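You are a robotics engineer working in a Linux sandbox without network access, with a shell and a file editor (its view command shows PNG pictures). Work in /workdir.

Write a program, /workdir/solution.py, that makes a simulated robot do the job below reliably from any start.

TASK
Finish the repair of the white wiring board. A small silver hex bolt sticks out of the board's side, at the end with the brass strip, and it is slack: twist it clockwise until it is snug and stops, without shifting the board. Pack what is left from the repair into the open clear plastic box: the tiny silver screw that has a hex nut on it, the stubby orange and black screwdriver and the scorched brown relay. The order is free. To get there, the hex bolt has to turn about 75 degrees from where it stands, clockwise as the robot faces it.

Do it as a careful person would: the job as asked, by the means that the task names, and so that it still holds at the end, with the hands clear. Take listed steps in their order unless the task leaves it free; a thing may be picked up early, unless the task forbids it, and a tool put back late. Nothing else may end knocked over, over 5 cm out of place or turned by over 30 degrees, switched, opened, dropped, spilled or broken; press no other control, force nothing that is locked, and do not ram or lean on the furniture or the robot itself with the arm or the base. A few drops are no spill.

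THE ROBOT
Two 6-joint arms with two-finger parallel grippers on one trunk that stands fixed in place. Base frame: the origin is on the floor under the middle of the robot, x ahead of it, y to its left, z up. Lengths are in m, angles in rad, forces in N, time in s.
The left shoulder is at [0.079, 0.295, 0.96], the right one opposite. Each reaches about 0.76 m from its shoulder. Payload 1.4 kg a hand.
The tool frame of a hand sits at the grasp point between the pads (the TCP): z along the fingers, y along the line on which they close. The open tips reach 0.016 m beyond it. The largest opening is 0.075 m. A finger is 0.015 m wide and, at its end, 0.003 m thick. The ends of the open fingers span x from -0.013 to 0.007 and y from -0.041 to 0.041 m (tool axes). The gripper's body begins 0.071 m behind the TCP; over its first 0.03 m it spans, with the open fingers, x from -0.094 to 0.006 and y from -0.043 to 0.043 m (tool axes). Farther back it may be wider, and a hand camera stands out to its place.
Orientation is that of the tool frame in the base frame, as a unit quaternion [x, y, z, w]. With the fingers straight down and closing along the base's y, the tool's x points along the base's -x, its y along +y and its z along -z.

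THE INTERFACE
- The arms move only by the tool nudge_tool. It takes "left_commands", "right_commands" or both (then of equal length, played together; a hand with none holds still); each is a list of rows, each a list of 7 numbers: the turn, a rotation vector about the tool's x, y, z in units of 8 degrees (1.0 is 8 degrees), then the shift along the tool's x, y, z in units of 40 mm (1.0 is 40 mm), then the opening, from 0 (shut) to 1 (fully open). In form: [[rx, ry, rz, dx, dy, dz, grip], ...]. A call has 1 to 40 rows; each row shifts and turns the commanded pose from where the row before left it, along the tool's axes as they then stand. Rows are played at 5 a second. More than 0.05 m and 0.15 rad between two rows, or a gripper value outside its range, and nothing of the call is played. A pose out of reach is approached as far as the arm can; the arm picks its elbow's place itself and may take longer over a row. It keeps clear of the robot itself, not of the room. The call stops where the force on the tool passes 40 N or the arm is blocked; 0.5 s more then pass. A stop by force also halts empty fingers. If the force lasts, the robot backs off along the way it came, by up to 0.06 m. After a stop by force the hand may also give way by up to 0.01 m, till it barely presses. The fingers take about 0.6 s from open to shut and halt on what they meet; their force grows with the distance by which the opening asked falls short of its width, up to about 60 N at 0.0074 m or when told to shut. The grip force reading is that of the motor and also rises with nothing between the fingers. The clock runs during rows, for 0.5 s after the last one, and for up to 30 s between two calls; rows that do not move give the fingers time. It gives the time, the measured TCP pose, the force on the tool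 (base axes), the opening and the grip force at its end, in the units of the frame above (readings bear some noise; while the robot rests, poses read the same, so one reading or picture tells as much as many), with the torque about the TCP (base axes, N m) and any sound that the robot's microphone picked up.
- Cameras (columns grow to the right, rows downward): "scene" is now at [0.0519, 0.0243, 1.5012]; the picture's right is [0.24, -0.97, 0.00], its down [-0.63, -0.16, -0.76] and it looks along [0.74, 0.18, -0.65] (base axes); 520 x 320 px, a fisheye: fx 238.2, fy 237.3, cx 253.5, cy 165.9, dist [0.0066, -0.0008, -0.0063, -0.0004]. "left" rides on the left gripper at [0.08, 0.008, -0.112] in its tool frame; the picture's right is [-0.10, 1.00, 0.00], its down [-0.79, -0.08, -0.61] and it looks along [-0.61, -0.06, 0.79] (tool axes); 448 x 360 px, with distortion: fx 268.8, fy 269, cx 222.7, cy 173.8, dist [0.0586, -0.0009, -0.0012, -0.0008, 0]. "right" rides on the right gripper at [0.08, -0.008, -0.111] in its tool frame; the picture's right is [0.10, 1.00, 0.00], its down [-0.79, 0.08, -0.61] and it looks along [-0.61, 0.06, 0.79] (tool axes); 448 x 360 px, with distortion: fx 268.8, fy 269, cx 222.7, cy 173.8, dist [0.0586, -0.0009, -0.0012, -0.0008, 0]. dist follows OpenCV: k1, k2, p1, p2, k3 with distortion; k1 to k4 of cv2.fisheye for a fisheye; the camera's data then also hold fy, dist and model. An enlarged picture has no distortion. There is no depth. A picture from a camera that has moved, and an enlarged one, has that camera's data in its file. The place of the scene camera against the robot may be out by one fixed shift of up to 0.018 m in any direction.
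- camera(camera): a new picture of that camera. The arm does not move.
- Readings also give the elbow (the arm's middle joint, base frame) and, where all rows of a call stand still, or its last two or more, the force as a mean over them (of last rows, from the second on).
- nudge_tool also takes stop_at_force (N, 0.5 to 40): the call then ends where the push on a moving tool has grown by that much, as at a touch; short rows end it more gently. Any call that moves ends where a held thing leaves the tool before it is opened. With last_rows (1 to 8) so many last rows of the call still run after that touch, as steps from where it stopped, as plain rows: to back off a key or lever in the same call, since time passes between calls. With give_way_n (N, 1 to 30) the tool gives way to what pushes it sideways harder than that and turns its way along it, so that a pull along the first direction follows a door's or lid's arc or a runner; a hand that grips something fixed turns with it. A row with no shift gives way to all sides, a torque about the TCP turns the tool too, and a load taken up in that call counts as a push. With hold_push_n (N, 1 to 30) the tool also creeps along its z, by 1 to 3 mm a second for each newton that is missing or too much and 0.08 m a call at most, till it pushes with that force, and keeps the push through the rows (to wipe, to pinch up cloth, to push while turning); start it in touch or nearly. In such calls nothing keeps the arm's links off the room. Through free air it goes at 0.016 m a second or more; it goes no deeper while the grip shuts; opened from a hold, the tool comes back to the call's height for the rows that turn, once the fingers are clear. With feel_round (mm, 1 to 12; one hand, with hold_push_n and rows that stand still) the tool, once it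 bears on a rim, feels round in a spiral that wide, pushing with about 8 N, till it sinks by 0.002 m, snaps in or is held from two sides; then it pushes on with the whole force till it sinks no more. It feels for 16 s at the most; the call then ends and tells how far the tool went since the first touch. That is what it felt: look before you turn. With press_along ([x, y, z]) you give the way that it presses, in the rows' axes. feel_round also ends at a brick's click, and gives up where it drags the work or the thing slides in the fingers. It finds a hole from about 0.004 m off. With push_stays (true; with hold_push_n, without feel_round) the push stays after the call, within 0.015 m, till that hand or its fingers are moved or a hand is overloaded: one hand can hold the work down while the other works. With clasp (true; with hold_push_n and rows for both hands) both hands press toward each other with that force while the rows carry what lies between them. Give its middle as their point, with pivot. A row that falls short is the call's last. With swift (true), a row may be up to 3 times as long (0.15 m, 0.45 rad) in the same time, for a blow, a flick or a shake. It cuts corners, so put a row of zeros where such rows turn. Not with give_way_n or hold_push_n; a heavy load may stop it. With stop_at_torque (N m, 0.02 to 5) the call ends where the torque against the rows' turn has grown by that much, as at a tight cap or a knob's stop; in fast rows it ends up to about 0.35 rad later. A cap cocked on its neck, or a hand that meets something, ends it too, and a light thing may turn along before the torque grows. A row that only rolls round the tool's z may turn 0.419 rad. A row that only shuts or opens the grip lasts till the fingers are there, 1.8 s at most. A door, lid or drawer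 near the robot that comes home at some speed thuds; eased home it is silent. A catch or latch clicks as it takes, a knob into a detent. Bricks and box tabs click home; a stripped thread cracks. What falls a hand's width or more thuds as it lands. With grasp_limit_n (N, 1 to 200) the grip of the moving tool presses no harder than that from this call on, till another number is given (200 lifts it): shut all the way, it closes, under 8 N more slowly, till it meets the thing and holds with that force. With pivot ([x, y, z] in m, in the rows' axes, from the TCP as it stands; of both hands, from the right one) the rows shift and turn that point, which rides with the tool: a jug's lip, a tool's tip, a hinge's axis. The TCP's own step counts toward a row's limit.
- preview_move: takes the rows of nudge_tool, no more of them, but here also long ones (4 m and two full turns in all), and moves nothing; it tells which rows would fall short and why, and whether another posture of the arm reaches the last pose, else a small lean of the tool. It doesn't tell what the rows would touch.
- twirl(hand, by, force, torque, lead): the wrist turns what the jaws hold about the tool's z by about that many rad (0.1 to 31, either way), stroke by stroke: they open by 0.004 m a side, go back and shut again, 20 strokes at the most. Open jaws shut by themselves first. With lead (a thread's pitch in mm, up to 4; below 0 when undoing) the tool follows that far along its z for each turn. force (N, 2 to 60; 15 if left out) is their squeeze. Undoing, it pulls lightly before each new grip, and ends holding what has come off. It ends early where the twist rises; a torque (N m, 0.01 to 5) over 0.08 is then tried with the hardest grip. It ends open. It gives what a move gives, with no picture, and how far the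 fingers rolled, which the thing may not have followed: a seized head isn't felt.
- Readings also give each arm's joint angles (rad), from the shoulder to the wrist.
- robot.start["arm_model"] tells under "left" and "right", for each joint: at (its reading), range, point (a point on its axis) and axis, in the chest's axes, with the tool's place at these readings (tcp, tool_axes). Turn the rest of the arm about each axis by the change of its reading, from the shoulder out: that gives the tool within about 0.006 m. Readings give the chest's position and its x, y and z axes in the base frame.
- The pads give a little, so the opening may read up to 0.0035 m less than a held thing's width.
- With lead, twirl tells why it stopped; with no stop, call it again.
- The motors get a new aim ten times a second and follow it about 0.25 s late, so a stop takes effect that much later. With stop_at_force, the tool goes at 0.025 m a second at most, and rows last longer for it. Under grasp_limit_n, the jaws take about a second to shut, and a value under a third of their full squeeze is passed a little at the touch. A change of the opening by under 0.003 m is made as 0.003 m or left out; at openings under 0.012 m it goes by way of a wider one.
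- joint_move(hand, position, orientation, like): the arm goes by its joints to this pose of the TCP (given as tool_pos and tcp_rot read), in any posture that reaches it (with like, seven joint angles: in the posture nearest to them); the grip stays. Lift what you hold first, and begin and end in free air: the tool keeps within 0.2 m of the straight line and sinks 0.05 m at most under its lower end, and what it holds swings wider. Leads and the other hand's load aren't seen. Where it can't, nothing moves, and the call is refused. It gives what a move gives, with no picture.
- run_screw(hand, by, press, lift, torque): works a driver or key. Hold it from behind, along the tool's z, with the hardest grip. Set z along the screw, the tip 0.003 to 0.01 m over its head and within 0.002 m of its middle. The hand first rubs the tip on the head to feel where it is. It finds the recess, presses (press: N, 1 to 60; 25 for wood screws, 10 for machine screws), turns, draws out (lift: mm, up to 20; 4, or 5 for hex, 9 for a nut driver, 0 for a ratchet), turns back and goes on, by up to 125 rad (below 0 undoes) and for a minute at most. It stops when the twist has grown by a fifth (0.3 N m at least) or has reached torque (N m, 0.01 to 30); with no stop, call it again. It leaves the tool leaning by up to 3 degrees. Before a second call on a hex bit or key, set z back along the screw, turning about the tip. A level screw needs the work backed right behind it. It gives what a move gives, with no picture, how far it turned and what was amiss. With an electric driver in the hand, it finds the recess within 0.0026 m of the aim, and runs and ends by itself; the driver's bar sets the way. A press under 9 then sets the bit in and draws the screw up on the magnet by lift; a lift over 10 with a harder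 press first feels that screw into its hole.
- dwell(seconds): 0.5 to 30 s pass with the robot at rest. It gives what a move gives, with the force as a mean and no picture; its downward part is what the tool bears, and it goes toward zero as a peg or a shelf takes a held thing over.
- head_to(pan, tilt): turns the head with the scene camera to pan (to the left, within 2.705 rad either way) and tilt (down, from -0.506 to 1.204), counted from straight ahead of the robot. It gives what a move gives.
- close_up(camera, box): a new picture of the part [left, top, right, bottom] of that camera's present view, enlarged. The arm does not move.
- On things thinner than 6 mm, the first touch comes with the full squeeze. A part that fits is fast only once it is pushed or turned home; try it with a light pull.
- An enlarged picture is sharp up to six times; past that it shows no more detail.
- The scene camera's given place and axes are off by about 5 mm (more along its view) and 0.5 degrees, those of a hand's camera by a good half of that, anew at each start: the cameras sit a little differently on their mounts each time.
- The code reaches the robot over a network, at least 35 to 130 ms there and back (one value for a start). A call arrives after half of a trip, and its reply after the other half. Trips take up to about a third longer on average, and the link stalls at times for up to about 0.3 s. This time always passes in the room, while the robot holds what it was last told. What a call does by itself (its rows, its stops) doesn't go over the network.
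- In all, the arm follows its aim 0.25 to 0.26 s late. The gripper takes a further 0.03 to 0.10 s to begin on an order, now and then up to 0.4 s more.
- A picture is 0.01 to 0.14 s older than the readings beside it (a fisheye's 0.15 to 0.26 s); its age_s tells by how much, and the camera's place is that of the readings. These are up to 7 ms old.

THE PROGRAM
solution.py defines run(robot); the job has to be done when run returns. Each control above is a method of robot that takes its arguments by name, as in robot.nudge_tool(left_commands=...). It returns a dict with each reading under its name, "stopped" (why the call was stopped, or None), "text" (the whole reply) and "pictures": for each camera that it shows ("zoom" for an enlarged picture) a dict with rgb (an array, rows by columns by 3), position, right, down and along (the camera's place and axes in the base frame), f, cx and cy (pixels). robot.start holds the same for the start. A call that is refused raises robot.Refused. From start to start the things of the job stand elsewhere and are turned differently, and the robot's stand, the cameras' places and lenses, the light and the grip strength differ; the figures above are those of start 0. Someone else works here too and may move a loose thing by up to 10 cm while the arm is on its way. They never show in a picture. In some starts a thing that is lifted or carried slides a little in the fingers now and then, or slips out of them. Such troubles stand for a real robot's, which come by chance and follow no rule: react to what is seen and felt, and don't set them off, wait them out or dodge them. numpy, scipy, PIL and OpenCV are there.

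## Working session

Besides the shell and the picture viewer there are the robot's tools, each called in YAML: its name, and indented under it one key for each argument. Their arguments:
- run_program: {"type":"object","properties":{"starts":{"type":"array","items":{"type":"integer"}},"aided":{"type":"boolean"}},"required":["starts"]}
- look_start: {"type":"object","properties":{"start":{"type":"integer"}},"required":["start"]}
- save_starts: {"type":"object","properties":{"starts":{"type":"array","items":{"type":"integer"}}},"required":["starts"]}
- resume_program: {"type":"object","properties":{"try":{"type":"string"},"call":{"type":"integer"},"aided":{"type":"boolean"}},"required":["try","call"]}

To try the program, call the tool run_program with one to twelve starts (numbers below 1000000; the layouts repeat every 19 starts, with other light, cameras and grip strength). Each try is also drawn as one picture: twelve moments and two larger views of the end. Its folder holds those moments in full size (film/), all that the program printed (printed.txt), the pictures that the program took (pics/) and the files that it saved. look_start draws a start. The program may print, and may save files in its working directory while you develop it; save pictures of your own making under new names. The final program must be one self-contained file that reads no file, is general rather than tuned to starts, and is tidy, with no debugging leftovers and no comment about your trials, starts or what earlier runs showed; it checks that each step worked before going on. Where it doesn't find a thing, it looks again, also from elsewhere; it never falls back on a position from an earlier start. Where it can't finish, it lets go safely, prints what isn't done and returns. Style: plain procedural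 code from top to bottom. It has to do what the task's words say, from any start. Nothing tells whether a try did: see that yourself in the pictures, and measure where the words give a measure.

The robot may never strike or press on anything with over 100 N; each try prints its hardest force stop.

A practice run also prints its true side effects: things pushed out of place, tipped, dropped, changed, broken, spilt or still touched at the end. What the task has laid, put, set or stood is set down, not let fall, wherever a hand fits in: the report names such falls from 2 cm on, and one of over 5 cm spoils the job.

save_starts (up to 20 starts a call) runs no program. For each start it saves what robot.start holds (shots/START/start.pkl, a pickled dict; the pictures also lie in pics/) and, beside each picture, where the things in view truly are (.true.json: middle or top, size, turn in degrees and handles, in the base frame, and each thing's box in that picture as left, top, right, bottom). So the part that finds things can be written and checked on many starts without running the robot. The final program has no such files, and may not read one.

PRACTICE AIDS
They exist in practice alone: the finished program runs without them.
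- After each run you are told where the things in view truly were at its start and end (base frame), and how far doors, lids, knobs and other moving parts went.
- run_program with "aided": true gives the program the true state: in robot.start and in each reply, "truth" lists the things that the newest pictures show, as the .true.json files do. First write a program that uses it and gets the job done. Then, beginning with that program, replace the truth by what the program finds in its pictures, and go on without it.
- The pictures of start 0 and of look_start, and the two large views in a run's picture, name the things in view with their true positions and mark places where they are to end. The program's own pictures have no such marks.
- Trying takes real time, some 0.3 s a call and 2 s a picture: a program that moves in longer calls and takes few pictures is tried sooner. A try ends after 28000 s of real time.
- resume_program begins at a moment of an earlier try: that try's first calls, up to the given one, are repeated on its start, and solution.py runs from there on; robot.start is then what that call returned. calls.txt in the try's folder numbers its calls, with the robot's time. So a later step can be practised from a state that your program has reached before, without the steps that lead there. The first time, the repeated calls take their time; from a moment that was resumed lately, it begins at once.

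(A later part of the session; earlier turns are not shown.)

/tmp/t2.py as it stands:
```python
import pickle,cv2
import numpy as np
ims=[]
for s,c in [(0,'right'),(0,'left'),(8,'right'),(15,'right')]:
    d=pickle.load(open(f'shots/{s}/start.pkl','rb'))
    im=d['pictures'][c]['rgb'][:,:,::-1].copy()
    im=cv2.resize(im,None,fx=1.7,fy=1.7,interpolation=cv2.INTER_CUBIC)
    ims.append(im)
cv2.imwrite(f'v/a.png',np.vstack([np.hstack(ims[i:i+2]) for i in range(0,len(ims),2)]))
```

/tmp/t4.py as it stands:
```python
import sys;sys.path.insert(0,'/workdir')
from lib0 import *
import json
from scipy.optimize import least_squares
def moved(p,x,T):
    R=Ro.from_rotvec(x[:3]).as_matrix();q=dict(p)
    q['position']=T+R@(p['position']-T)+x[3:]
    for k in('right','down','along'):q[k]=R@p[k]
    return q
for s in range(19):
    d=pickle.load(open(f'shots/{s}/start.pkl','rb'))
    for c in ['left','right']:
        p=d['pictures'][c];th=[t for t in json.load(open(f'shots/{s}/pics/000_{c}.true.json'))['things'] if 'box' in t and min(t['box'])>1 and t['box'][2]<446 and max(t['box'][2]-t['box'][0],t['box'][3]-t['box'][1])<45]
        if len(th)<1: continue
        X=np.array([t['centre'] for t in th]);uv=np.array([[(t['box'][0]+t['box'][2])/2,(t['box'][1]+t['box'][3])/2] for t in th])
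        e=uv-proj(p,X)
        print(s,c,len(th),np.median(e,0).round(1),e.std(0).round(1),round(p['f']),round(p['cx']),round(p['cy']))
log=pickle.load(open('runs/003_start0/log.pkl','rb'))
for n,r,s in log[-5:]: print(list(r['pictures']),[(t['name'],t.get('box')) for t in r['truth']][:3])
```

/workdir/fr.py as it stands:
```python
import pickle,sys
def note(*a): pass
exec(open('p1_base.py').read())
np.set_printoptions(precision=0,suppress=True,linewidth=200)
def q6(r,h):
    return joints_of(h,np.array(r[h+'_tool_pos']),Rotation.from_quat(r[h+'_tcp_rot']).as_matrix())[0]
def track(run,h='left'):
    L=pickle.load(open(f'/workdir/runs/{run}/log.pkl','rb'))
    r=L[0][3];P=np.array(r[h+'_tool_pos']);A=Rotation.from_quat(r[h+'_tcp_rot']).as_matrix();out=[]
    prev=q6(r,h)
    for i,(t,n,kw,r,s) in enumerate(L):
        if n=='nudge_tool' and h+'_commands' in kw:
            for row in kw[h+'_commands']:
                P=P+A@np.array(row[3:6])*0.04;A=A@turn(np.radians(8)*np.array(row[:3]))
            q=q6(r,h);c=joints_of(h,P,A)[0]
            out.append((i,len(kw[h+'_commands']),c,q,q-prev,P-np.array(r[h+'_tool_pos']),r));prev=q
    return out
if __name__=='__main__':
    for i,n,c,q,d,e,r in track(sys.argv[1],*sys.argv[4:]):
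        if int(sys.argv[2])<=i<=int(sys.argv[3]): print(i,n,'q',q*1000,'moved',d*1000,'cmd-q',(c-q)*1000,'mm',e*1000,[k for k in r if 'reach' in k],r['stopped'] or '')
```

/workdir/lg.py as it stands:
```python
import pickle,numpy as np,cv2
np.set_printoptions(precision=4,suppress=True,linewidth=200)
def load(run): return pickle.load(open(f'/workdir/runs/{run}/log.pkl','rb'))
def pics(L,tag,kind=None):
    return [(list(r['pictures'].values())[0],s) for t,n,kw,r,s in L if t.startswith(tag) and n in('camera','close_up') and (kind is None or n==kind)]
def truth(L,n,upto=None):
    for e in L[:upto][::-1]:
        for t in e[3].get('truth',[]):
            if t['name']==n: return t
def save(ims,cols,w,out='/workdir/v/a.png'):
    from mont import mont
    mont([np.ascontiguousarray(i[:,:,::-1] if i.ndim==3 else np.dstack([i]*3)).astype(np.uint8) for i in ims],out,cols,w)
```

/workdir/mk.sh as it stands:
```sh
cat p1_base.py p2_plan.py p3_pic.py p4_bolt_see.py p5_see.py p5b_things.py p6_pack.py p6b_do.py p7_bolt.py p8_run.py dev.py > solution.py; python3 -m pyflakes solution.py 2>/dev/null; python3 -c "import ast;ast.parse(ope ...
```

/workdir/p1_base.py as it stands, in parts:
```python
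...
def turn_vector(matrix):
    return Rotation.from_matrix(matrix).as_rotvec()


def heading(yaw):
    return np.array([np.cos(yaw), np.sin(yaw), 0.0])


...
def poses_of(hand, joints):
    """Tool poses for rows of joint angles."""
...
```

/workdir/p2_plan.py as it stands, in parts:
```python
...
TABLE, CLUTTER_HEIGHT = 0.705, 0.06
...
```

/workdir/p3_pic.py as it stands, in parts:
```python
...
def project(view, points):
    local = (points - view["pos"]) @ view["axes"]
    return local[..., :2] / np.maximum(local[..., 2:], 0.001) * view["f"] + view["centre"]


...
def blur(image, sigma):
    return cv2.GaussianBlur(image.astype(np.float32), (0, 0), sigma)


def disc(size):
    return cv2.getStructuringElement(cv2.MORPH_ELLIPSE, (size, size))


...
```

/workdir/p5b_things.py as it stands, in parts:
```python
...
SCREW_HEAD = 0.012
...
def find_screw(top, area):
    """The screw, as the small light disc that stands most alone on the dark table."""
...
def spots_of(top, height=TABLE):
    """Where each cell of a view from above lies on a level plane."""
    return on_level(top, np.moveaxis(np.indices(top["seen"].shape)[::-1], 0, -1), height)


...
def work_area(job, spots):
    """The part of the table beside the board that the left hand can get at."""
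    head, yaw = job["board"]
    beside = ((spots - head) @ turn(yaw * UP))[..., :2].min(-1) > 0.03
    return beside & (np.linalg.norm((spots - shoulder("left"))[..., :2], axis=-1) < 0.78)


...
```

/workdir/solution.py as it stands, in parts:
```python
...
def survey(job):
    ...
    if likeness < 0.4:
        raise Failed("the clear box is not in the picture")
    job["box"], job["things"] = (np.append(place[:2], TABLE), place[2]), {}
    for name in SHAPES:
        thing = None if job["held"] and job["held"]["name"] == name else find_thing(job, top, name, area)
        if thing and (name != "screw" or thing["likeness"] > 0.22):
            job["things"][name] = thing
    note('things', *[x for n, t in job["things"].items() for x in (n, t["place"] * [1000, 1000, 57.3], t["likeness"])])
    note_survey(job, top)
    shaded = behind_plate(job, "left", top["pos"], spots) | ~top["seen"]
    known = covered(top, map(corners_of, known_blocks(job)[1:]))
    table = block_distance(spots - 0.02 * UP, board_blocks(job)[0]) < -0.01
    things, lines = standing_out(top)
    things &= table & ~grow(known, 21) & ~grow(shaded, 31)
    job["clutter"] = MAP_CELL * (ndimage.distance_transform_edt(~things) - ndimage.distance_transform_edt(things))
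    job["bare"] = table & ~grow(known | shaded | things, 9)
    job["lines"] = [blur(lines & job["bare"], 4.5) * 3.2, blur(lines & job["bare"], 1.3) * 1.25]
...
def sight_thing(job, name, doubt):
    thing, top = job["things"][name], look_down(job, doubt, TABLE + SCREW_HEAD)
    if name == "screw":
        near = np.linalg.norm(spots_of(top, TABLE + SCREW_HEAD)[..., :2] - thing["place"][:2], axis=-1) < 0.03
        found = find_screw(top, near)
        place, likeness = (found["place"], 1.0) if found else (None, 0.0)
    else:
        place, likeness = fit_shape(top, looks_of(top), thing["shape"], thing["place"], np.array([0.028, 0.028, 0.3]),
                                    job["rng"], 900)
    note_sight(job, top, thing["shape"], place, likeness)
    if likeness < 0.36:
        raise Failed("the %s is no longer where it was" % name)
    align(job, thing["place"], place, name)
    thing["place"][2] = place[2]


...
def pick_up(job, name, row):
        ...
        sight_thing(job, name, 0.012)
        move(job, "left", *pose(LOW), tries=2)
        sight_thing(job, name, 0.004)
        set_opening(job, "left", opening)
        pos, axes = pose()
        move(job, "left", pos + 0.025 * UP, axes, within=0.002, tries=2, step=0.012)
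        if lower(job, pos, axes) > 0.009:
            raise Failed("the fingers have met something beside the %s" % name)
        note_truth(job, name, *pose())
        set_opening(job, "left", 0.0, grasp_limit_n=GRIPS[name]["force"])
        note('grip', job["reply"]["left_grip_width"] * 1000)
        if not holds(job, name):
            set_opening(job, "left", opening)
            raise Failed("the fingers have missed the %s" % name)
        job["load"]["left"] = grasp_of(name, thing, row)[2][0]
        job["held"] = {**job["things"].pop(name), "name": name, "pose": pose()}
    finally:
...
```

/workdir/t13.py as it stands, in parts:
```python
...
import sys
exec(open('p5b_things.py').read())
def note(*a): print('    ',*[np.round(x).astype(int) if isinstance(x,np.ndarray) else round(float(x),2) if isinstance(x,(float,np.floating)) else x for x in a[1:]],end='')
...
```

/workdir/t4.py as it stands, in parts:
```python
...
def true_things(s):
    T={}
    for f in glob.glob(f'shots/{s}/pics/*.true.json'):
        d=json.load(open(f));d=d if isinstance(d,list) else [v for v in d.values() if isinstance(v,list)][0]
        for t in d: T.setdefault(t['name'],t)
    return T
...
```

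View /workdir/v/a.png

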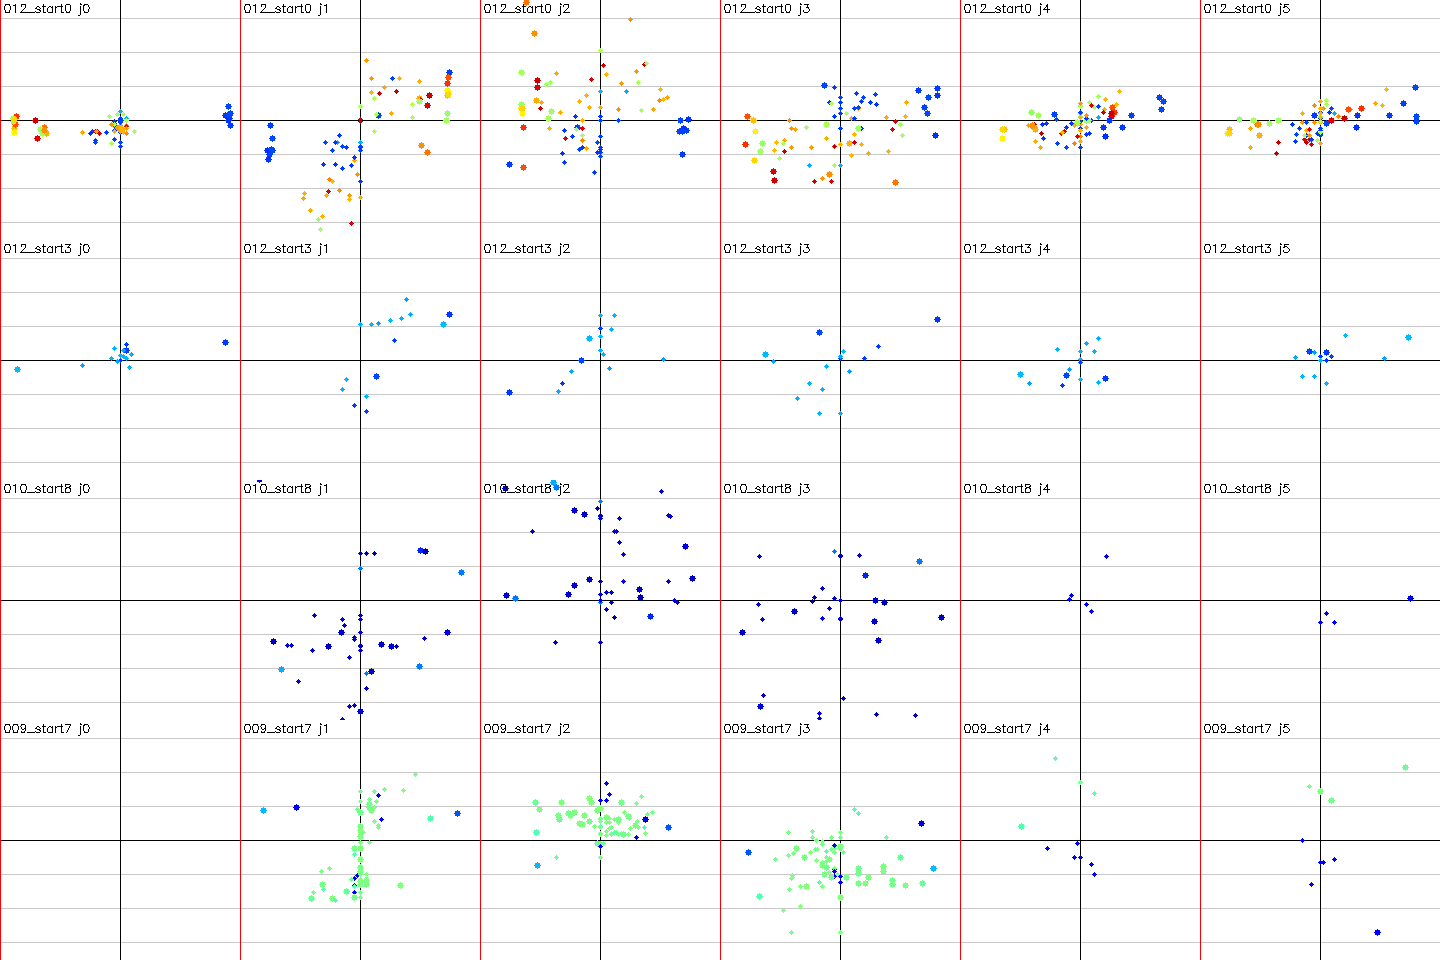

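```bash
cd /workdir && cat > fr3.py <<'E'
from fr import *
np.set_printoptions(precision=2)
def tau(r,h):
    q=q6(r,h);P,A=poses_of(h,q+1e-4*np.eye(7,6,-1))
    J=np.c_[P[1:]-P[0],turn_vector(A[1:]@A[0].T)]/1e-4
    return J@np.r_[r[h+'_force'],r[h+'_wrist_torque']]
if __name__=='__main__':
 for run in sys.argv[1:]:
    h='right' if run[:3] in('009','010') else 'left'
    T=track(run,h);R=[]
    for i,n,c,q,d,e,r in T:
        if r['stopped'] or any('reach' in k for k in r): print(run,'stop at',i,r['stopped'],[v for k,v in r.items() if 'reach' in k]);break
        R.append(np.r_[c-q,tau(r,h)])
    R=np.array(R);print(run,len(R))
    for j in range(6):
        k,b=np.polyfit(R[:,6+j],R[:,j],1);print('  j%d kp %.1f off %.1f res %.1f of %.1f  tau range'%(j,1/k,b*1000,(R[:,j]-k*R[:,6+j]-b).std()*1000,R[:,j].std()*1000),np.percentile(R[:,6+j],[2,50,98]))
E
python3 fr3.py 012_start0 012_start3 010_start8 009_start7 007_start16 007_start2
```

```text
012_start0 82
  j0 kp -1022.2 off -1.7 res 2.2 of 2.2  tau range [-0.7   0.03  0.74]
  j1 kp 1082.1 off -3.8 res 12.2 of 12.3  tau range [-1.35  0.43  2.16]
  j2 kp -1313.1 off 0.0 res 9.4 of 9.5  tau range [-2.43  0.14  3.49]
  j3 kp -1992.4 off -1.5 res 7.2 of 7.2  tau range [-2.23 -0.03  3.  ]
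  j4 kp 1242.9 off -0.2 res 3.8 of 3.8  tau range [-0.25  0.01  0.3 ]
  j5 kp -100.6 off -0.4 res 3.8 of 4.2  tau range [-0.4   0.01  0.49]
012_start3 stop at 39 stopped in row 6 (left hand): the held thing left the tool; the commanded pose is now the measured one []
012_start3 17
  j0 kp -266.2 off 1.2 res 2.0 of 2.2  tau range [-0.34 -0.    0.48]
  j1 kp 108.0 off 5.5 res 9.7 of 10.6  tau range [-0.96 -0.08  0.63]
  j2 kp -238.7 off 1.5 res 5.0 of 7.0  tau range [-1.83 -0.05  1.52]
  j3 kp 322.0 off -3.0 res 6.8 of 7.2  tau range [-1.03  0.19  1.24]
  j4 kp -111.6 off -0.9 res 4.2 of 4.3  tau range [-0.28  0.01  0.21]
  j5 kp -39.9 off -1.2 res 3.2 of 3.8  tau range [-0.2  -0.05  0.11]
010_start8 49
  j0 kp 2800.6 off -5.2 res 7.1 of 7.1  tau range [-1.34  0.26  1.17]
  j1 kp -127.0 off -10.5 res 16.8 of 17.0  tau range [-0.77 -0.1   0.47]
  j2 kp 734.5 off 10.8 res 12.7 of 12.8  tau range [-1.61 -0.6   0.92]
  j3 kp -196.0 off -18.9 res 23.1 of 23.2  tau range [-1.16 -0.3   0.84]
  j4 kp -285.9 off -10.3 res 13.0 of 13.0  tau range [-0.5  -0.1   0.32]
  j5 kp 41.9 off -11.7 res 11.0 of 11.4  tau range [-0.2   0.08  0.3 ]
009_start7 78
  j0 kp -112.1 off -3.5 res 7.9 of 8.3  tau range [-0.41  0.28  0.88]
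  j1 kp -125.8 off -3.4 res 8.5 of 10.1  tau range [-1.37 -0.16  1.15]
  j2 kp -293.2 off 1.8 res 3.9 of 4.5  tau range [-2.23 -0.34  0.9 ]
  j3 kp 365.5 off -4.8 res 6.8 of 6.8  tau range [-1.14 -0.17  0.42]
  j4 kp 287.7 off -6.9 res 9.3 of 9.3  tau range [-0.51 -0.08  0.19]
  j5 kp -51.9 off 3.8 res 4.6 of 4.7  tau range [-0.1   0.    0.17]
007_start16 20
  j0 kp -198.5 off 0.7 res 3.0 of 3.7  tau range [-1.   -0.04  0.52]
  j1 kp -570.1 off -3.0 res 11.8 of 11.9  tau range [-1.42  0.12  1.33]
  j2 kp -232.7 off 4.3 res 10.6 of 12.1  tau range [-1.86 -0.25  2.37]
  j3 kp 1036.5 off -2.6 res 9.1 of 9.2  tau range [-1.75 -0.25  2.25]
  j4 kp -101.8 off 1.6 res 2.8 of 3.1  tau range [-0.14  0.02  0.29]
  j5 kp 133.3 off 1.0 res 1.8 of 1.8  tau range [-0.1  -0.    0.07]
007_start2 22
  j0 kp -168.7 off 1.1 res 3.1 of 3.5  tau range [-0.58 -0.06  0.48]
  j1 kp -209.3 off 5.9 res 15.9 of 16.3  tau range [-1.33  0.19  1.32]
  j2 kp -15146.9 off -7.1 res 24.9 of 24.9  tau range [-2.19  0.36  3.04]
  j3 kp -1318.6 off 0.5 res 12.3 of 12.4  tau range [-2.28  0.46  2.77]
  j4 kp 772.2 off -0.0 res 2.7 of 2.7  tau range [-0.14  0.01  0.22]
  j5 kp -20.3 off 1.4 res 4.6 of 5.2  tau range [-0.1  -0.01  0.07]
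```

```bash
cd /workdir && python3 - <<'E'
import pickle,glob
for f in sorted(glob.glob('runs/*/log.pkl')):
    try: L=pickle.load(open(f,'rb'))
    except Exception as e: print(f,e);continue
    for i,e in enumerate(L):
        r=e[3]
        if isinstance(r,dict) and e[1]!='start' and (r.get('stopped') or any('reach' in k for k in r)): print(f[5:17],i,e[1],r.get('stopped'),[(k,v) for k,v in r.items() if 'reach' in k])
print(list(L[5][3].keys()),list(L[4][3].keys()))
E
python3 fr.py 012_start3 30 75
```

```text
30 1 q [ 417.  893. 1289. 1162. -114.  658.] moved [ 4. 17. -0.  2.  0. 14.] cmd-q [-0. 13.  6.  3. -5.  6.] mm [-4. -1. -5.] [] 
32 3 q [ 389.  939. 1420.  993. -174.  796.] moved [ -28.   46.  130. -169.  -59.  139.] cmd-q [-4. 18.  2. -3. -7.  1.] mm [-3. -1. -6.] [] 
34 2 q [ 387.  946. 1424.  994. -179.  796.] moved [-3.  6.  4.  1. -5.  0.] cmd-q [-1. 12. -2. -5. -3.  0.] mm [-0. -0. -4.] [] 
35 1 q [ 388.  977. 1392.  991. -177.  784.] moved [  1.  31. -32.  -3.   2. -13.] cmd-q [  2.  15. -12.   3.   6.  -0.] mm [ 0.  0. -4.] [] 
36 4 q [ 391. 1036. 1377.  954. -170.  783.] moved [  3.  59. -15. -37.   7.  -1.] cmd-q [  2.  16.  -6. -10.   7.  -1.] mm [ 1. -0. -6.] [] 
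37 1 q [ 392. 1042. 1374.  938. -164.  783.] moved [  1.   5.  -3. -16.   6.   0.] cmd-q [ 1. 11.  3. -8.  2. -1.] mm [-2. -1. -5.] [] 
38 2 q [ 390. 1042. 1375.  933. -165.  781.] moved [-2.  1.  1. -5. -2. -3.] cmd-q [ 3. 10.  2. -3.  4.  1.] mm [-3. -0. -4.] [] 
39 6 q [ 390.  910. 1354. 1121. -165.  782.] moved [   1. -132.  -21.  188.    1.    1.] cmd-q [  4. -27.  -7.  19.  -0.   3.] mm [ 2.  3. 12.] [] stopped in row 6 (left hand): the held thing left the tool; the commanded pose is now the measured one
40 32 q [2009.  467. 1237. 1494.   -3.   31.] moved [1619. -443. -117.  372.  161. -751.] cmd-q [  8.   1. -49.  36.  16.   2.] mm [-1.  1. 11.] [] 
41 1 q [2008.  456. 1233. 1497.   -5.   27.] moved [ -2. -10.  -4.   3.  -2.  -4.] cmd-q [  9.   1. -53.  36.  20.   0.] mm [-1.  2. 12.] [] 
50 2 q [2008.  451. 1231. 1498.   -5.   22.] moved [-0. -6. -3.  1.  0. -5.] cmd-q [  9.   7. -50.  35.  19.   5.] mm [-1.  2. 10.] [] 
51 40 q [ 439.  872. 1300. 1153. -116.  630.] moved [-1569.   421.    69.  -345.  -111.   608.] cmd-q [ -0. -15. -11.  28.  -5.   8.] mm [-1.  1. 10.] [] 
52 2 q [ 421.  880. 1296. 1175. -116.  643.] moved [-17.   7.  -4.  22.  -1.  14.] cmd-q [ -2. -18.  -5.  25.  -7.   2.] mm [-1. -0.  9.] [] 
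53 1 q [ 409.  882. 1314. 1178. -116.  642.] moved [-12.   2.  18.   3.  -0.  -1.] cmd-q [ -1. -17.  -1.  19.  -4.   2.] mm [-1. -0.  8.] [] 
55 3 q [ 391.  927. 1433.  989. -134.  723.] moved [ -18.   45.  119. -189.  -18.   81.] cmd-q [ -0. -12.  -5.  15.  -4.   6.] mm [1. 1. 6.] [] 
57 2 q [ 391.  932. 1432.  991. -133.  726.] moved [ 0.  5. -1.  2.  1.  2.] cmd-q [ -0. -16.  -5.  13.  -5.   3.] mm [2. 2. 8.] [] 
58 1 q [ 393.  963. 1418.  983. -137.  719.] moved [  2.  31. -14.  -7.  -3.  -7.] cmd-q [  0. -10. -21.  16.  -8.  -4.] mm [5. 3. 8.] [] 
59 1 q [ 392.  974. 1396.  983. -140.  711.] moved [ -2.  11. -23.  -0.  -3.  -7.] cmd-q [  2. -15. -15.  19.  -7.  -3.] mm [3. 3. 9.] [] 
60 3 q [ 394. 1023. 1398.  933. -140.  710.] moved [  2.  48.   2. -51.  -0.  -2.] cmd-q [  3. -13.  -7.  14.  -7.  -1.] mm [1. 3. 7.] [] 
61 1 q [ 391. 1036. 1394.  931. -145.  709.] moved [-3. 14. -3. -2. -5. -0.] cmd-q [  5. -23.   2.  10.  -1.   1.] mm [1. 3. 9.] [] 
62 2 q [ 394. 1035. 1394.  929. -143.  711.] moved [ 3. -1. -0. -2.  2.  1.] cmd-q [  3. -22.   2.  13.  -3.  -0.] mm [1. 2. 9.] [] 
63 6 q [ 391.  889. 1373. 1120. -143.  708.] moved [  -3. -147.  -21.  192.    0.   -2.] cmd-q [  6. -44. -16.  29.   1.   3.] mm [ 4.  4. 20.] [] 
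64 15 q [ -76.  463. 1723.  905.  134.  -14.] moved [-467. -425.  350. -215.  277. -722.] cmd-q [  2. -44.  -6.  21.   6.  -4.] mm [ 1. -0. 16.] [] 
65 1 q [ -76.  455. 1745.  887.  158.  -22.] moved [  0.  -8.  22. -18.  24.  -9.] cmd-q [  1. -41. -12.  26.   1.  -2.] mm [ 1. -0. 16.] [] 
67 14 q [  64.  669. 1507.  756.  -70.  -40.] moved [ 140.  214. -238. -131. -228.  -17.] cmd-q [  7. -15. -21.  22.  -6.   5.] mm [ 3.  4. 11.] [] 
68 1 q [  68.  700. 1498.  758.  -75.  -34.] moved [ 4. 31. -9.  2. -5.  6.] cmd-q [  8. -19. -25.  20. -12.   6.] mm [ 5.  6. 14.] [] 
69 1 q [  68.  700. 1485.  757.  -83.  -34.] moved [  0.  -0. -13.  -1.  -8.  -0.] cmd-q [  8. -23. -17.  19. -10.   7.] mm [ 3.  6. 14.] [] 
71 2 q [  67.  703. 1517.  707.  -95.  -30.] moved [ -2.   3.  32. -50. -12.   4.] cmd-q [  1. -17.  -7.  14. -10.   9.] mm [1. 3. 9.] [] 
72 1 q [  63.  708. 1533.  697.  -95.  -30.] moved [ -4.   5.  15. -10.  -1.  -0.] cmd-q [ -2. -15. -13.  20.  -9.  11.] mm [2. 1. 9.] [] 
73 5 q [  58.  782. 1571.  584.  -95.  -27.] moved [  -5.   75.   38. -113.   -0.    4.] cmd-q [ -0. -17.  -7.  16.  -8.  10.] mm [2. 2. 9.] [] 
74 4 q [  58.  832. 1584.  522.  -95.  -27.] moved [ -1.  50.  12. -63.  -0.  -1.] cmd-q [ 2. -8.  4. -2. -7. 10.] mm [1. 3. 3.] [] 
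75 1 q [  57.  830. 1586.  519.  -97.  -26.] moved [-1. -2.  3. -3. -2.  1.] cmd-q [  3. -15.  -1.  11.  -5.   9.] mm [1. 3. 6.] [] Traceback (most recent call last):
  File "<stdin>", line 6, in <module>
IndexError: tuple index out of range
```

```bash
cd /workdir
python3 - <<'E'
from lg import *
ims=[]
for run,idx in (('012_start0',(51,154,111,114,72,74)),('012_start3',(31,33,66,70,106,146))):
    L=load(run)
    for i in idx:
        assert L[i][1]=='close_up',(run,i,L[i][1])
        ims.append(L[i][3]['pictures']['zoom']['rgb'])
save(ims,4,448)
E
```

```text
(no output)
```

View /workdir/v/a.png

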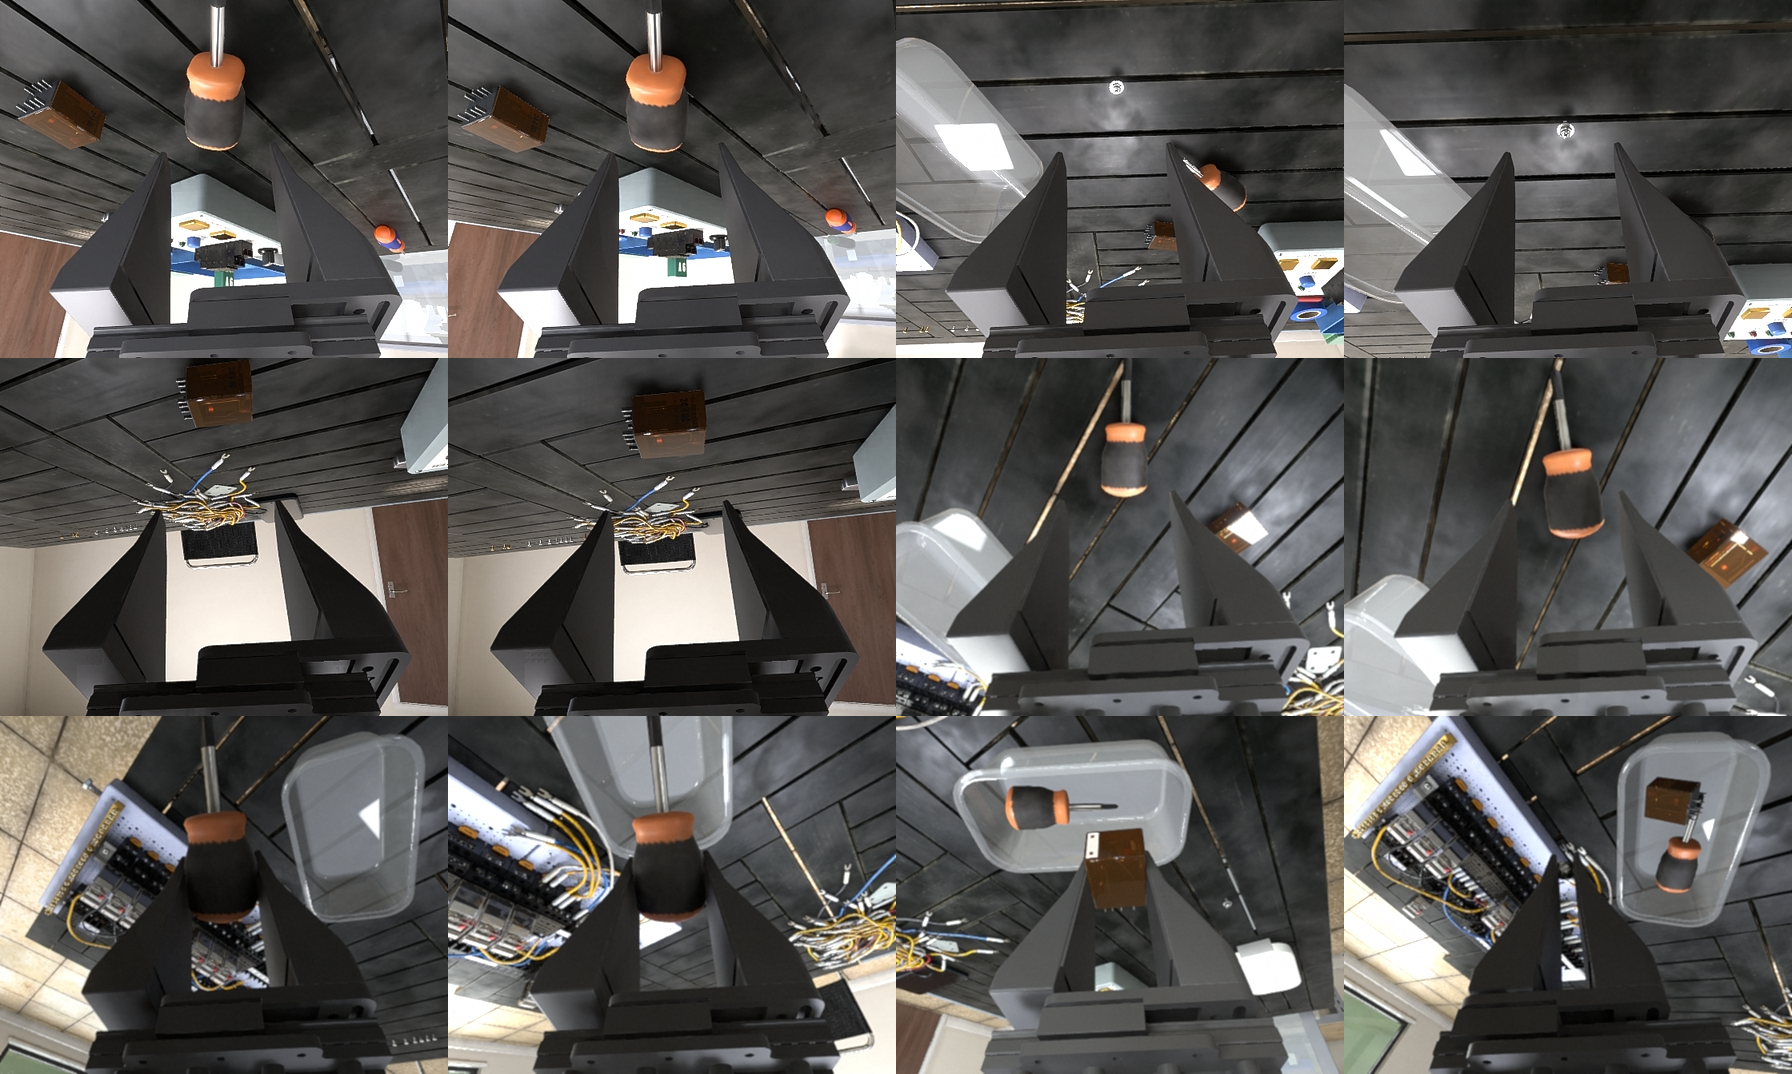

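```bash
cd /workdir && cat > rp.py <<'E'
# replays a run's own solution.py against its log and dumps the views it judged -> runs/RUN/tops.pkl
import sys,pickle,os,copy,numpy as np
run=sys.argv[1];d='/workdir/runs/'+run;L=pickle.load(open(d+'/log.pkl','rb'))
G={'__name__':'x'};exec(open(d+'/solution.py').read(),G)
class Fake:
    start=L[0][3];Refused=Exception;i=0
    def __getattr__(s,n):
        def f(**kw):
            Fake.i+=1;e=L[Fake.i];assert e[1]==n,(Fake.i,e[1],n);return dict(e[3])
        return f
T=[]
def small(top): return {**top,'rgb':top['rgb'].astype(np.float16)}
def keep(job): return copy.deepcopy({k:job[k] for k in('board','box','things','packed','error','eye','held') if k in job})
G['note_survey']=lambda job,top:T.append(('survey',Fake.i,small(top),keep(job),None))
G['note_sight']=lambda job,top,shape,place,l:T.append(('sight',Fake.i,small(top),keep(job),(shape,None if place is None else place.copy(),l)))
G['note']=G['note_truth']=lambda *a:None
try: G['_run'](Fake())
except BaseException as e: print('ended',repr(e))
pickle.dump(T,open(d+'/tops.pkl','wb'));print(run,[(t[0][:2],t[1]) for t in T])
E
(python3 rp.py 012_start0 > /tmp/a1 2>&1 &) ; python3 rp.py 012_start3 | tail -2; sleep 5; tail -2 /tmp/a1; python3 - <<'E'
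import sys;sys.path.insert(0,'/workdir')
import numpy as np
from t4 import true_things
np.set_printoptions(precision=0,suppress=True,linewidth=200)
for s in range(19):
    T=true_things(s);b=T.get('hex bolt')
    if s==0: print(list(T))
    if not b: continue
    u=-np.array(b['axis']);R=np.array([[u[0],u[1]],[-u[1],u[0]]])
    print(s,*[n[:9]+' '+str(R@(np.array(T[n]['centre'])-b['centre'])[:2]*1000) for n in T if any(k in n for k in('screwdriver','scorched','spare screw','lidded'))],np.array(T.get('stubby screwdriver',{'size':[0]})['size'])*1000)
E
```

```text
packed ['screwdriver', 'relay', 'screw']
012_start3 [('su', 27), ('si', 31), ('si', 33), ('su', 49), ('si', 54), ('si', 56), ('si', 66), ('si', 70), ('su', 88), ('si', 94), ('si', 97), ('si', 106), ('si', 109), ('su', 129), ('si', 133), ('si', 136), ('si', 146), ('si', 149), ('su', 167)]
['hex bolt', 'spare screw with nut', 'lidded parts box', 'stubby screwdriver', 'scorched relay', 'plug-in relay', 'ninth front relay base', 'eighth front relay base', 'yellow wire length', 'seventh front relay base', 'black wire length']
0 spare scr [166. 271.] lidded pa [203. 144.] stubby sc [259. 352.] scorched  [359. 321.] [95. 36. 33.]
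1 spare scr [174. 376.] lidded pa [194. 147.] stubby sc [248. 338.] scorched  [359. 323.] [95. 36. 33.]
2 spare scr [179. 339.] lidded pa [243. 140.] stubby sc [259. 293.] scorched  [362. 321.] [95. 36. 33.]
3 spare scr [134. 374.] lidded pa [195. 149.] stubby sc [241. 340.] scorched  [360. 318.] [95. 36. 33.]
4 spare scr [176. 386.] lidded pa [233. 175.] stubby sc [293. 395.] scorched  [359. 321.] [95. 36. 33.]
5 spare scr [134. 369.] lidded pa [230. 227.] stubby sc [252. 389.] scorched  [358. 321.] [95. 36. 33.]
6 spare scr [169. 361.] lidded pa [238. 169.] stubby sc [284. 338.] scorched  [359. 321.] [95. 36. 33.]
7 spare scr [130. 258.] lidded pa [243. 197.] stubby sc [276. 358.] scorched  [359. 318.] [95. 36. 33.]
8 spare scr [156. 315.] lidded pa [219. 159.] stubby sc [232. 374.] scorched  [361. 319.] [95. 36. 33.]
9 lidded pa [204. 131.] stubby sc [262. 232.] scorched  [360. 321.] [95. 36. 33.]
10 lidded pa [213. 192.] scorched  [358. 320.] [0]
11 spare scr [176. 389.] lidded pa [203. 263.] stubby sc [274. 397.] scorched  [361. 322.] cross-hea [256. 792.] [95. 36. 33.]
12 spare scr [162. 393.] lidded pa [236. 162.] stubby sc [253. 354.] scorched  [362. 321.] [95. 36. 33.]
13 spare scr [161. 356.] lidded pa [212. 206.] stubby sc [259. 380.] scorched  [362. 321.] [95. 36. 33.]
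14 lidded pa [196. 157.] scorched  [361. 321.] [0]
15 lidded pa [250. 190.] scorched  [359. 322.] [0]
16 spare scr [148. 392.] lidded pa [193. 198.] stubby sc [278. 324.] scorched  [359. 321.] cross-hea [255. 789.] [95. 36. 33.]
17 spare scr [174. 297.] lidded pa [211. 151.] stubby sc [264. 344.] scorched  [359. 319.] [95. 36. 33.]
```

```bash
cd /workdir && cat /tmp/a1 | tail -1; cat > t16.py <<'E'
import pickle,sys,glob,time
def note(*a): pass
exec(''.join(open(f).read() for f in ('p1_base.py','p2_plan.py','p3_pic.py','p4_bolt_see.py','p5_see.py','p5b_things.py','p6_pack.py')))
np.set_printoptions(precision=2,suppress=True,linewidth=200)
from lg import save
def tops(pat='*'):
    for f in sorted(glob.glob('runs/%s/tops.pkl'%pat)):
        for kind,i,top,job,x in pickle.load(open(f,'rb')):
            yield f[5:-9],kind,i,{**top,'rgb':top['rgb'].astype(np.float32)},job,x
def crop(top,p,polys,h=60,txt=''):
    c=project(top,np.array(p));o=cv2.resize(cv2.getRectSubPix(np.clip(top['rgb']**0.8*62,0,255).astype(np.uint8),(2*h,2*h),tuple(map(float,c))),(200,200),interpolation=cv2.INTER_CUBIC)
    for P in polys: cv2.polylines(o,[cv2.convexHull((((project(top,P)-c)*100/h+99.5)*16).astype(np.int32))],True,(0,255,0),1,cv2.LINE_AA,4)
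    o=o[::-1,::-1].copy();cv2.putText(o,txt,(2,12),0,.42,(255,255,0));return o
E
cat > t17.py <<'E'
from t16 import *
def score_map(top,k):
    raw=np.clip(50 * np.log(top["rgb"] + 0.3) + 100, 0, 255).astype(np.uint8)
    if k: raw=cv2.morphologyEx(raw,cv2.MORPH_CLOSE,disc(k))
    light = cv2.medianBlur(raw, 7) / 50 - 2
    ring = cv2.circle(np.zeros((33, 33), np.uint8), (16, 16), 13, 1, 5)
    around = cv2.dilate(np.where(top["seen"], light.mean(2), 0), ring)
    score = blur(light.min(2), 2.5) - around - np.maximum(around - 0.9, 0)
    return score*(ndimage.distance_transform_edt(np.pad(top["seen"], 1))[1:-1, 1:-1] > 9.5)
ims=[]
C=[(r,i,top,job['things']['screw']['place'],kind,job['board']) for r,kind,i,top,job,x in tops() if 'screw' in job['things'] and (kind=='survey' and i<30 or kind=='sight' and x[0] is not None and len(x[0][0][0])==28)]
for r,d in pickle.load(open('D.pkl','rb')).items():
    X=spots_of(d['top']);area=work_area({'board':d['board']},X);f=find_screw(d['top'],area)
    if f is None: continue
    C.append((r,0,d['top'],f['place'],'survey',d['board']))
    C+=[(r,1,h[3],f['place'],'sight',d['board']) for h in d['hand'] if h[0].endswith('nut')]
for r,i,top,pl,kind,board in C:
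    X=spots_of(top,TABLE+SCREW_HEAD);dist=np.linalg.norm(X[...,:2]-pl[:2],axis=-1);area=work_area({'board':board},X)
    out=[]
    for k in (0,3,5):
        s=score_map(top,k);out+=[s[dist<0.012].max(),s[(dist>0.02)&(dist<0.05)].max(),s[(dist>0.02)&(dist<0.3)&area].max()]
    print(r,i,kind,np.array(out).reshape(3,3).tolist().__repr__() and np.array(out))
    ims.append(crop(top,[*pl[:2],0.717],[],25,'%s %d'%(r[:12],i)))
save(ims,9,200)
E
python3 t17.py
```

```text
012_start0 [('su', 27), ('si', 33), ('su', 44), ('si', 49), ('si', 51), ('su', 67), ('si', 72), ('si', 74), ('su', 86), ('si', 91), ('si', 94), ('su', 106), ('si', 111), ('si', 114), ('su', 125), ('si', 130), ('si', 133), ('su', 145), ('si', 151), ('si', 154)]
012_start0 27 survey [0.3936 0.0115 0.0864 0.4321 0.0122 0.1544 0.509  0.0142 0.2697]
012_start0 111 sight [0.2824 0.0545 0.0545 0.3378 0.055  0.055  0.3889 0.0557 0.0557]
012_start0 114 sight [-0.1281 -0.      0.0521 -0.0167 -0.      0.0536  0.1345 -0.      0.0558]
012_start0 130 sight [0.2399 0.0283 0.0874 0.3231 0.0232 0.0877 0.4089 0.0239 0.0887]
012_start0 133 sight [ 0.031  -0.      0.033   0.1203 -0.      0.0324  0.2476 -0.      0.0272]
012_start3 27 survey [ 0.5523 -0.0194  0.0611  0.6018 -0.0129  0.0597  0.6294 -0.0216  0.1088]
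012_start3 133 sight [0.4681 0.006  0.0276 0.5072 0.0023 0.0285 0.5131 0.0029 0.03  ]
012_start3 136 sight [ 0.2318 -0.      0.0463  0.2866 -0.      0.0465  0.3166 -0.      0.0435]
006_start1 0 survey [0.8009 0.0485 0.0552 0.8202 0.0409 0.1237 0.9026 0.0377 0.3104]
007_start2 0 survey [0.6057 0.0246 0.1565 0.7041 0.0195 0.1684 0.9262 0.0195 0.3818]
007_start2 1 sight [0.6009 0.0812 0.1433 0.6353 0.0812 0.1415 0.7052 0.082  0.1536]
007_start4 0 survey [0.6113 0.0328 0.0636 0.631  0.0313 0.0672 0.7078 0.0291 0.1248]
007_start4 1 sight [ 0.3165 -0.      0.0721  0.335  -0.      0.0721  0.3779 -0.      0.0727]
007_start9 0 survey [ 0.5963 -0.0123  0.0464  0.6143 -0.0119  0.0658  0.6817 -0.0114  0.1398]
007_start9 1 sight [-0.     -0.      0.0724 -0.     -0.      0.0732 -0.      0.0009  0.0737]
007_start11 0 survey [0.4849 0.0251 0.0928 0.5298 0.0251 0.097  0.5971 0.0152 0.0946]
007_start11 1 sight [0.1597 0.0444 0.0518 0.2485 0.0462 0.052  0.2727 0.0436 0.0522]
007_start16 0 survey [0.4974 0.0184 0.048  0.6021 0.0053 0.049  0.6712 0.0145 0.0564]
007_start16 1 sight [0.4532 0.0335 0.066  0.499  0.0344 0.0662 0.5372 0.0347 0.0622]
009_start7 0 survey [0.5461 0.0211 0.0619 0.5717 0.0134 0.0992 0.6574 0.006  0.2132]
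009_start8 0 survey [0.5909 0.0122 0.058  0.6091 0.0129 0.0869 0.7367 0.0149 0.2518]
```

View /workdir/v/a.png

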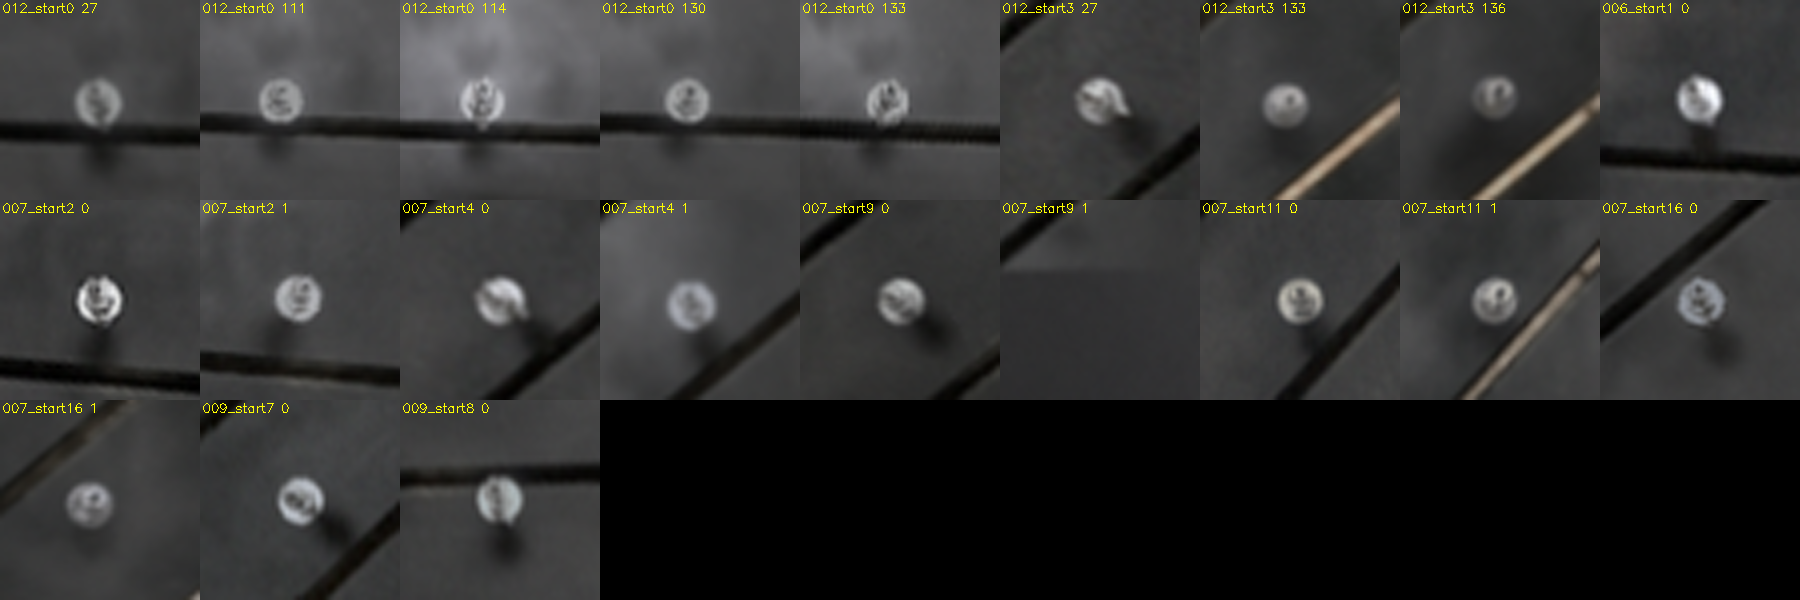

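```bash
cd /workdir && python3 - <<'E'
s=open('t17.py').read()
a=s.index('def score_map');b=s.index('ims=[]')
s=s[:a]+'''def score_map(top,k):
    light = np.log(blur(top["rgb"].min(2), 0.6) + 0.3)
    inner = cv2.dilate(light, disc(3)) if k else light
    def shifted(image, d): return cv2.warpAffine(image, np.c_[np.eye(2), d], image.shape[::-1])
    ways=[heading(a)[:2] for a in np.arange(16)*np.pi/8]
    steps=np.sort([shifted(inner,(4.2 if not k else 3.7)*w)-shifted(light,7.5*w) for w in ways],0)
    score=steps[:8].mean(0)
    if k==5:
        around=cv2.dilate(cv2.medianBlur(np.where(top["seen"],light,0).astype(np.float32),5),cv2.circle(np.zeros((33, 33), np.uint8), (16, 16), 13, 1, 5))
        score=score-np.maximum(around-1.0,0)
    return score*(ndimage.distance_transform_edt(np.pad(top["seen"], 1))[1:-1, 1:-1] > 9.5)
'''+s[b:]
s=s.replace("s[(dist>0.02)&(dist<0.3)&area].max()]","s[(dist>0.02)&(dist<0.45)&area].max()]").replace("print(r,i,kind,np.array(out).reshape(3,3).tolist().__repr__() and np.array(out))","print(r,i,kind,np.array(out).round(2))").replace("ims.append(crop(top,[*pl[:2],0.717],[],25,'%s %d'%(r[:12],i)))","q=s*((dist>0.02)&(dist<0.45)&area);ims.append(crop(top,X[np.unravel_index(q.argmax(),q.shape)],[],25,'%s %d %.2f'%(r[:12],i,q.max())))")
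open('t17.py','w').write(s)
E
python3 t17.py
```

```text
012_start0 27 survey [0.58 0.1  0.73 0.67 0.14 1.05 0.67 0.14 0.6 ]
012_start0 111 sight [0.45 0.06 0.1  0.5  0.13 0.29 0.5  0.13 0.29]
012_start0 114 sight [0.34 0.07 0.08 0.4  0.12 0.15 0.34 0.09 0.14]
012_start0 130 sight [0.56 0.08 0.28 0.61 0.13 0.55 0.61 0.13 0.43]
012_start0 133 sight [0.42 0.05 0.18 0.5  0.09 0.53 0.5  0.08 0.35]
012_start3 27 survey [0.64 0.05 0.64 0.8  0.08 0.99 0.8  0.08 0.59]
012_start3 133 sight [0.64 0.08 0.08 0.84 0.26 0.26 0.84 0.26 0.26]
012_start3 136 sight [0.46 0.06 0.06 0.67 0.25 0.25 0.67 0.25 0.25]
006_start1 0 survey [1.06 0.07 0.67 1.18 0.11 1.08 1.18 0.11 0.52]
007_start2 0 survey [1.03 0.04 0.32 1.18 0.07 0.78 1.18 0.07 0.58]
007_start2 1 sight [0.79 0.12 0.15 0.84 0.14 0.41 0.84 0.14 0.41]
007_start4 0 survey [0.73 0.04 0.48 0.92 0.06 0.94 0.92 0.06 0.59]
007_start4 1 sight [0.61 0.05 0.48 0.64 0.07 0.58 0.64 0.07 0.5 ]
007_start9 0 survey [0.83 0.03 0.56 0.97 0.05 0.89 0.97 0.05 0.56]
007_start9 1 sight [-0.    0.03  0.22 -0.    0.05  0.32 -0.    0.05  0.32]
007_start11 0 survey [0.82 0.07 0.4  0.9  0.15 0.63 0.9  0.15 0.58]
007_start11 1 sight [0.77 0.05 0.4  0.86 0.2  0.54 0.86 0.2  0.3 ]
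007_start16 0 survey [0.7  0.03 0.34 0.75 0.05 0.74 0.75 0.05 0.53]
007_start16 1 sight [0.62 0.04 0.17 0.77 0.18 0.26 0.77 0.18 0.26]
009_start7 0 survey [0.88 0.07 0.74 0.97 0.11 1.07 0.97 0.11 0.76]
009_start8 0 survey [0.94 0.07 0.6  1.03 0.11 0.89 1.03 0.11 0.48]
```

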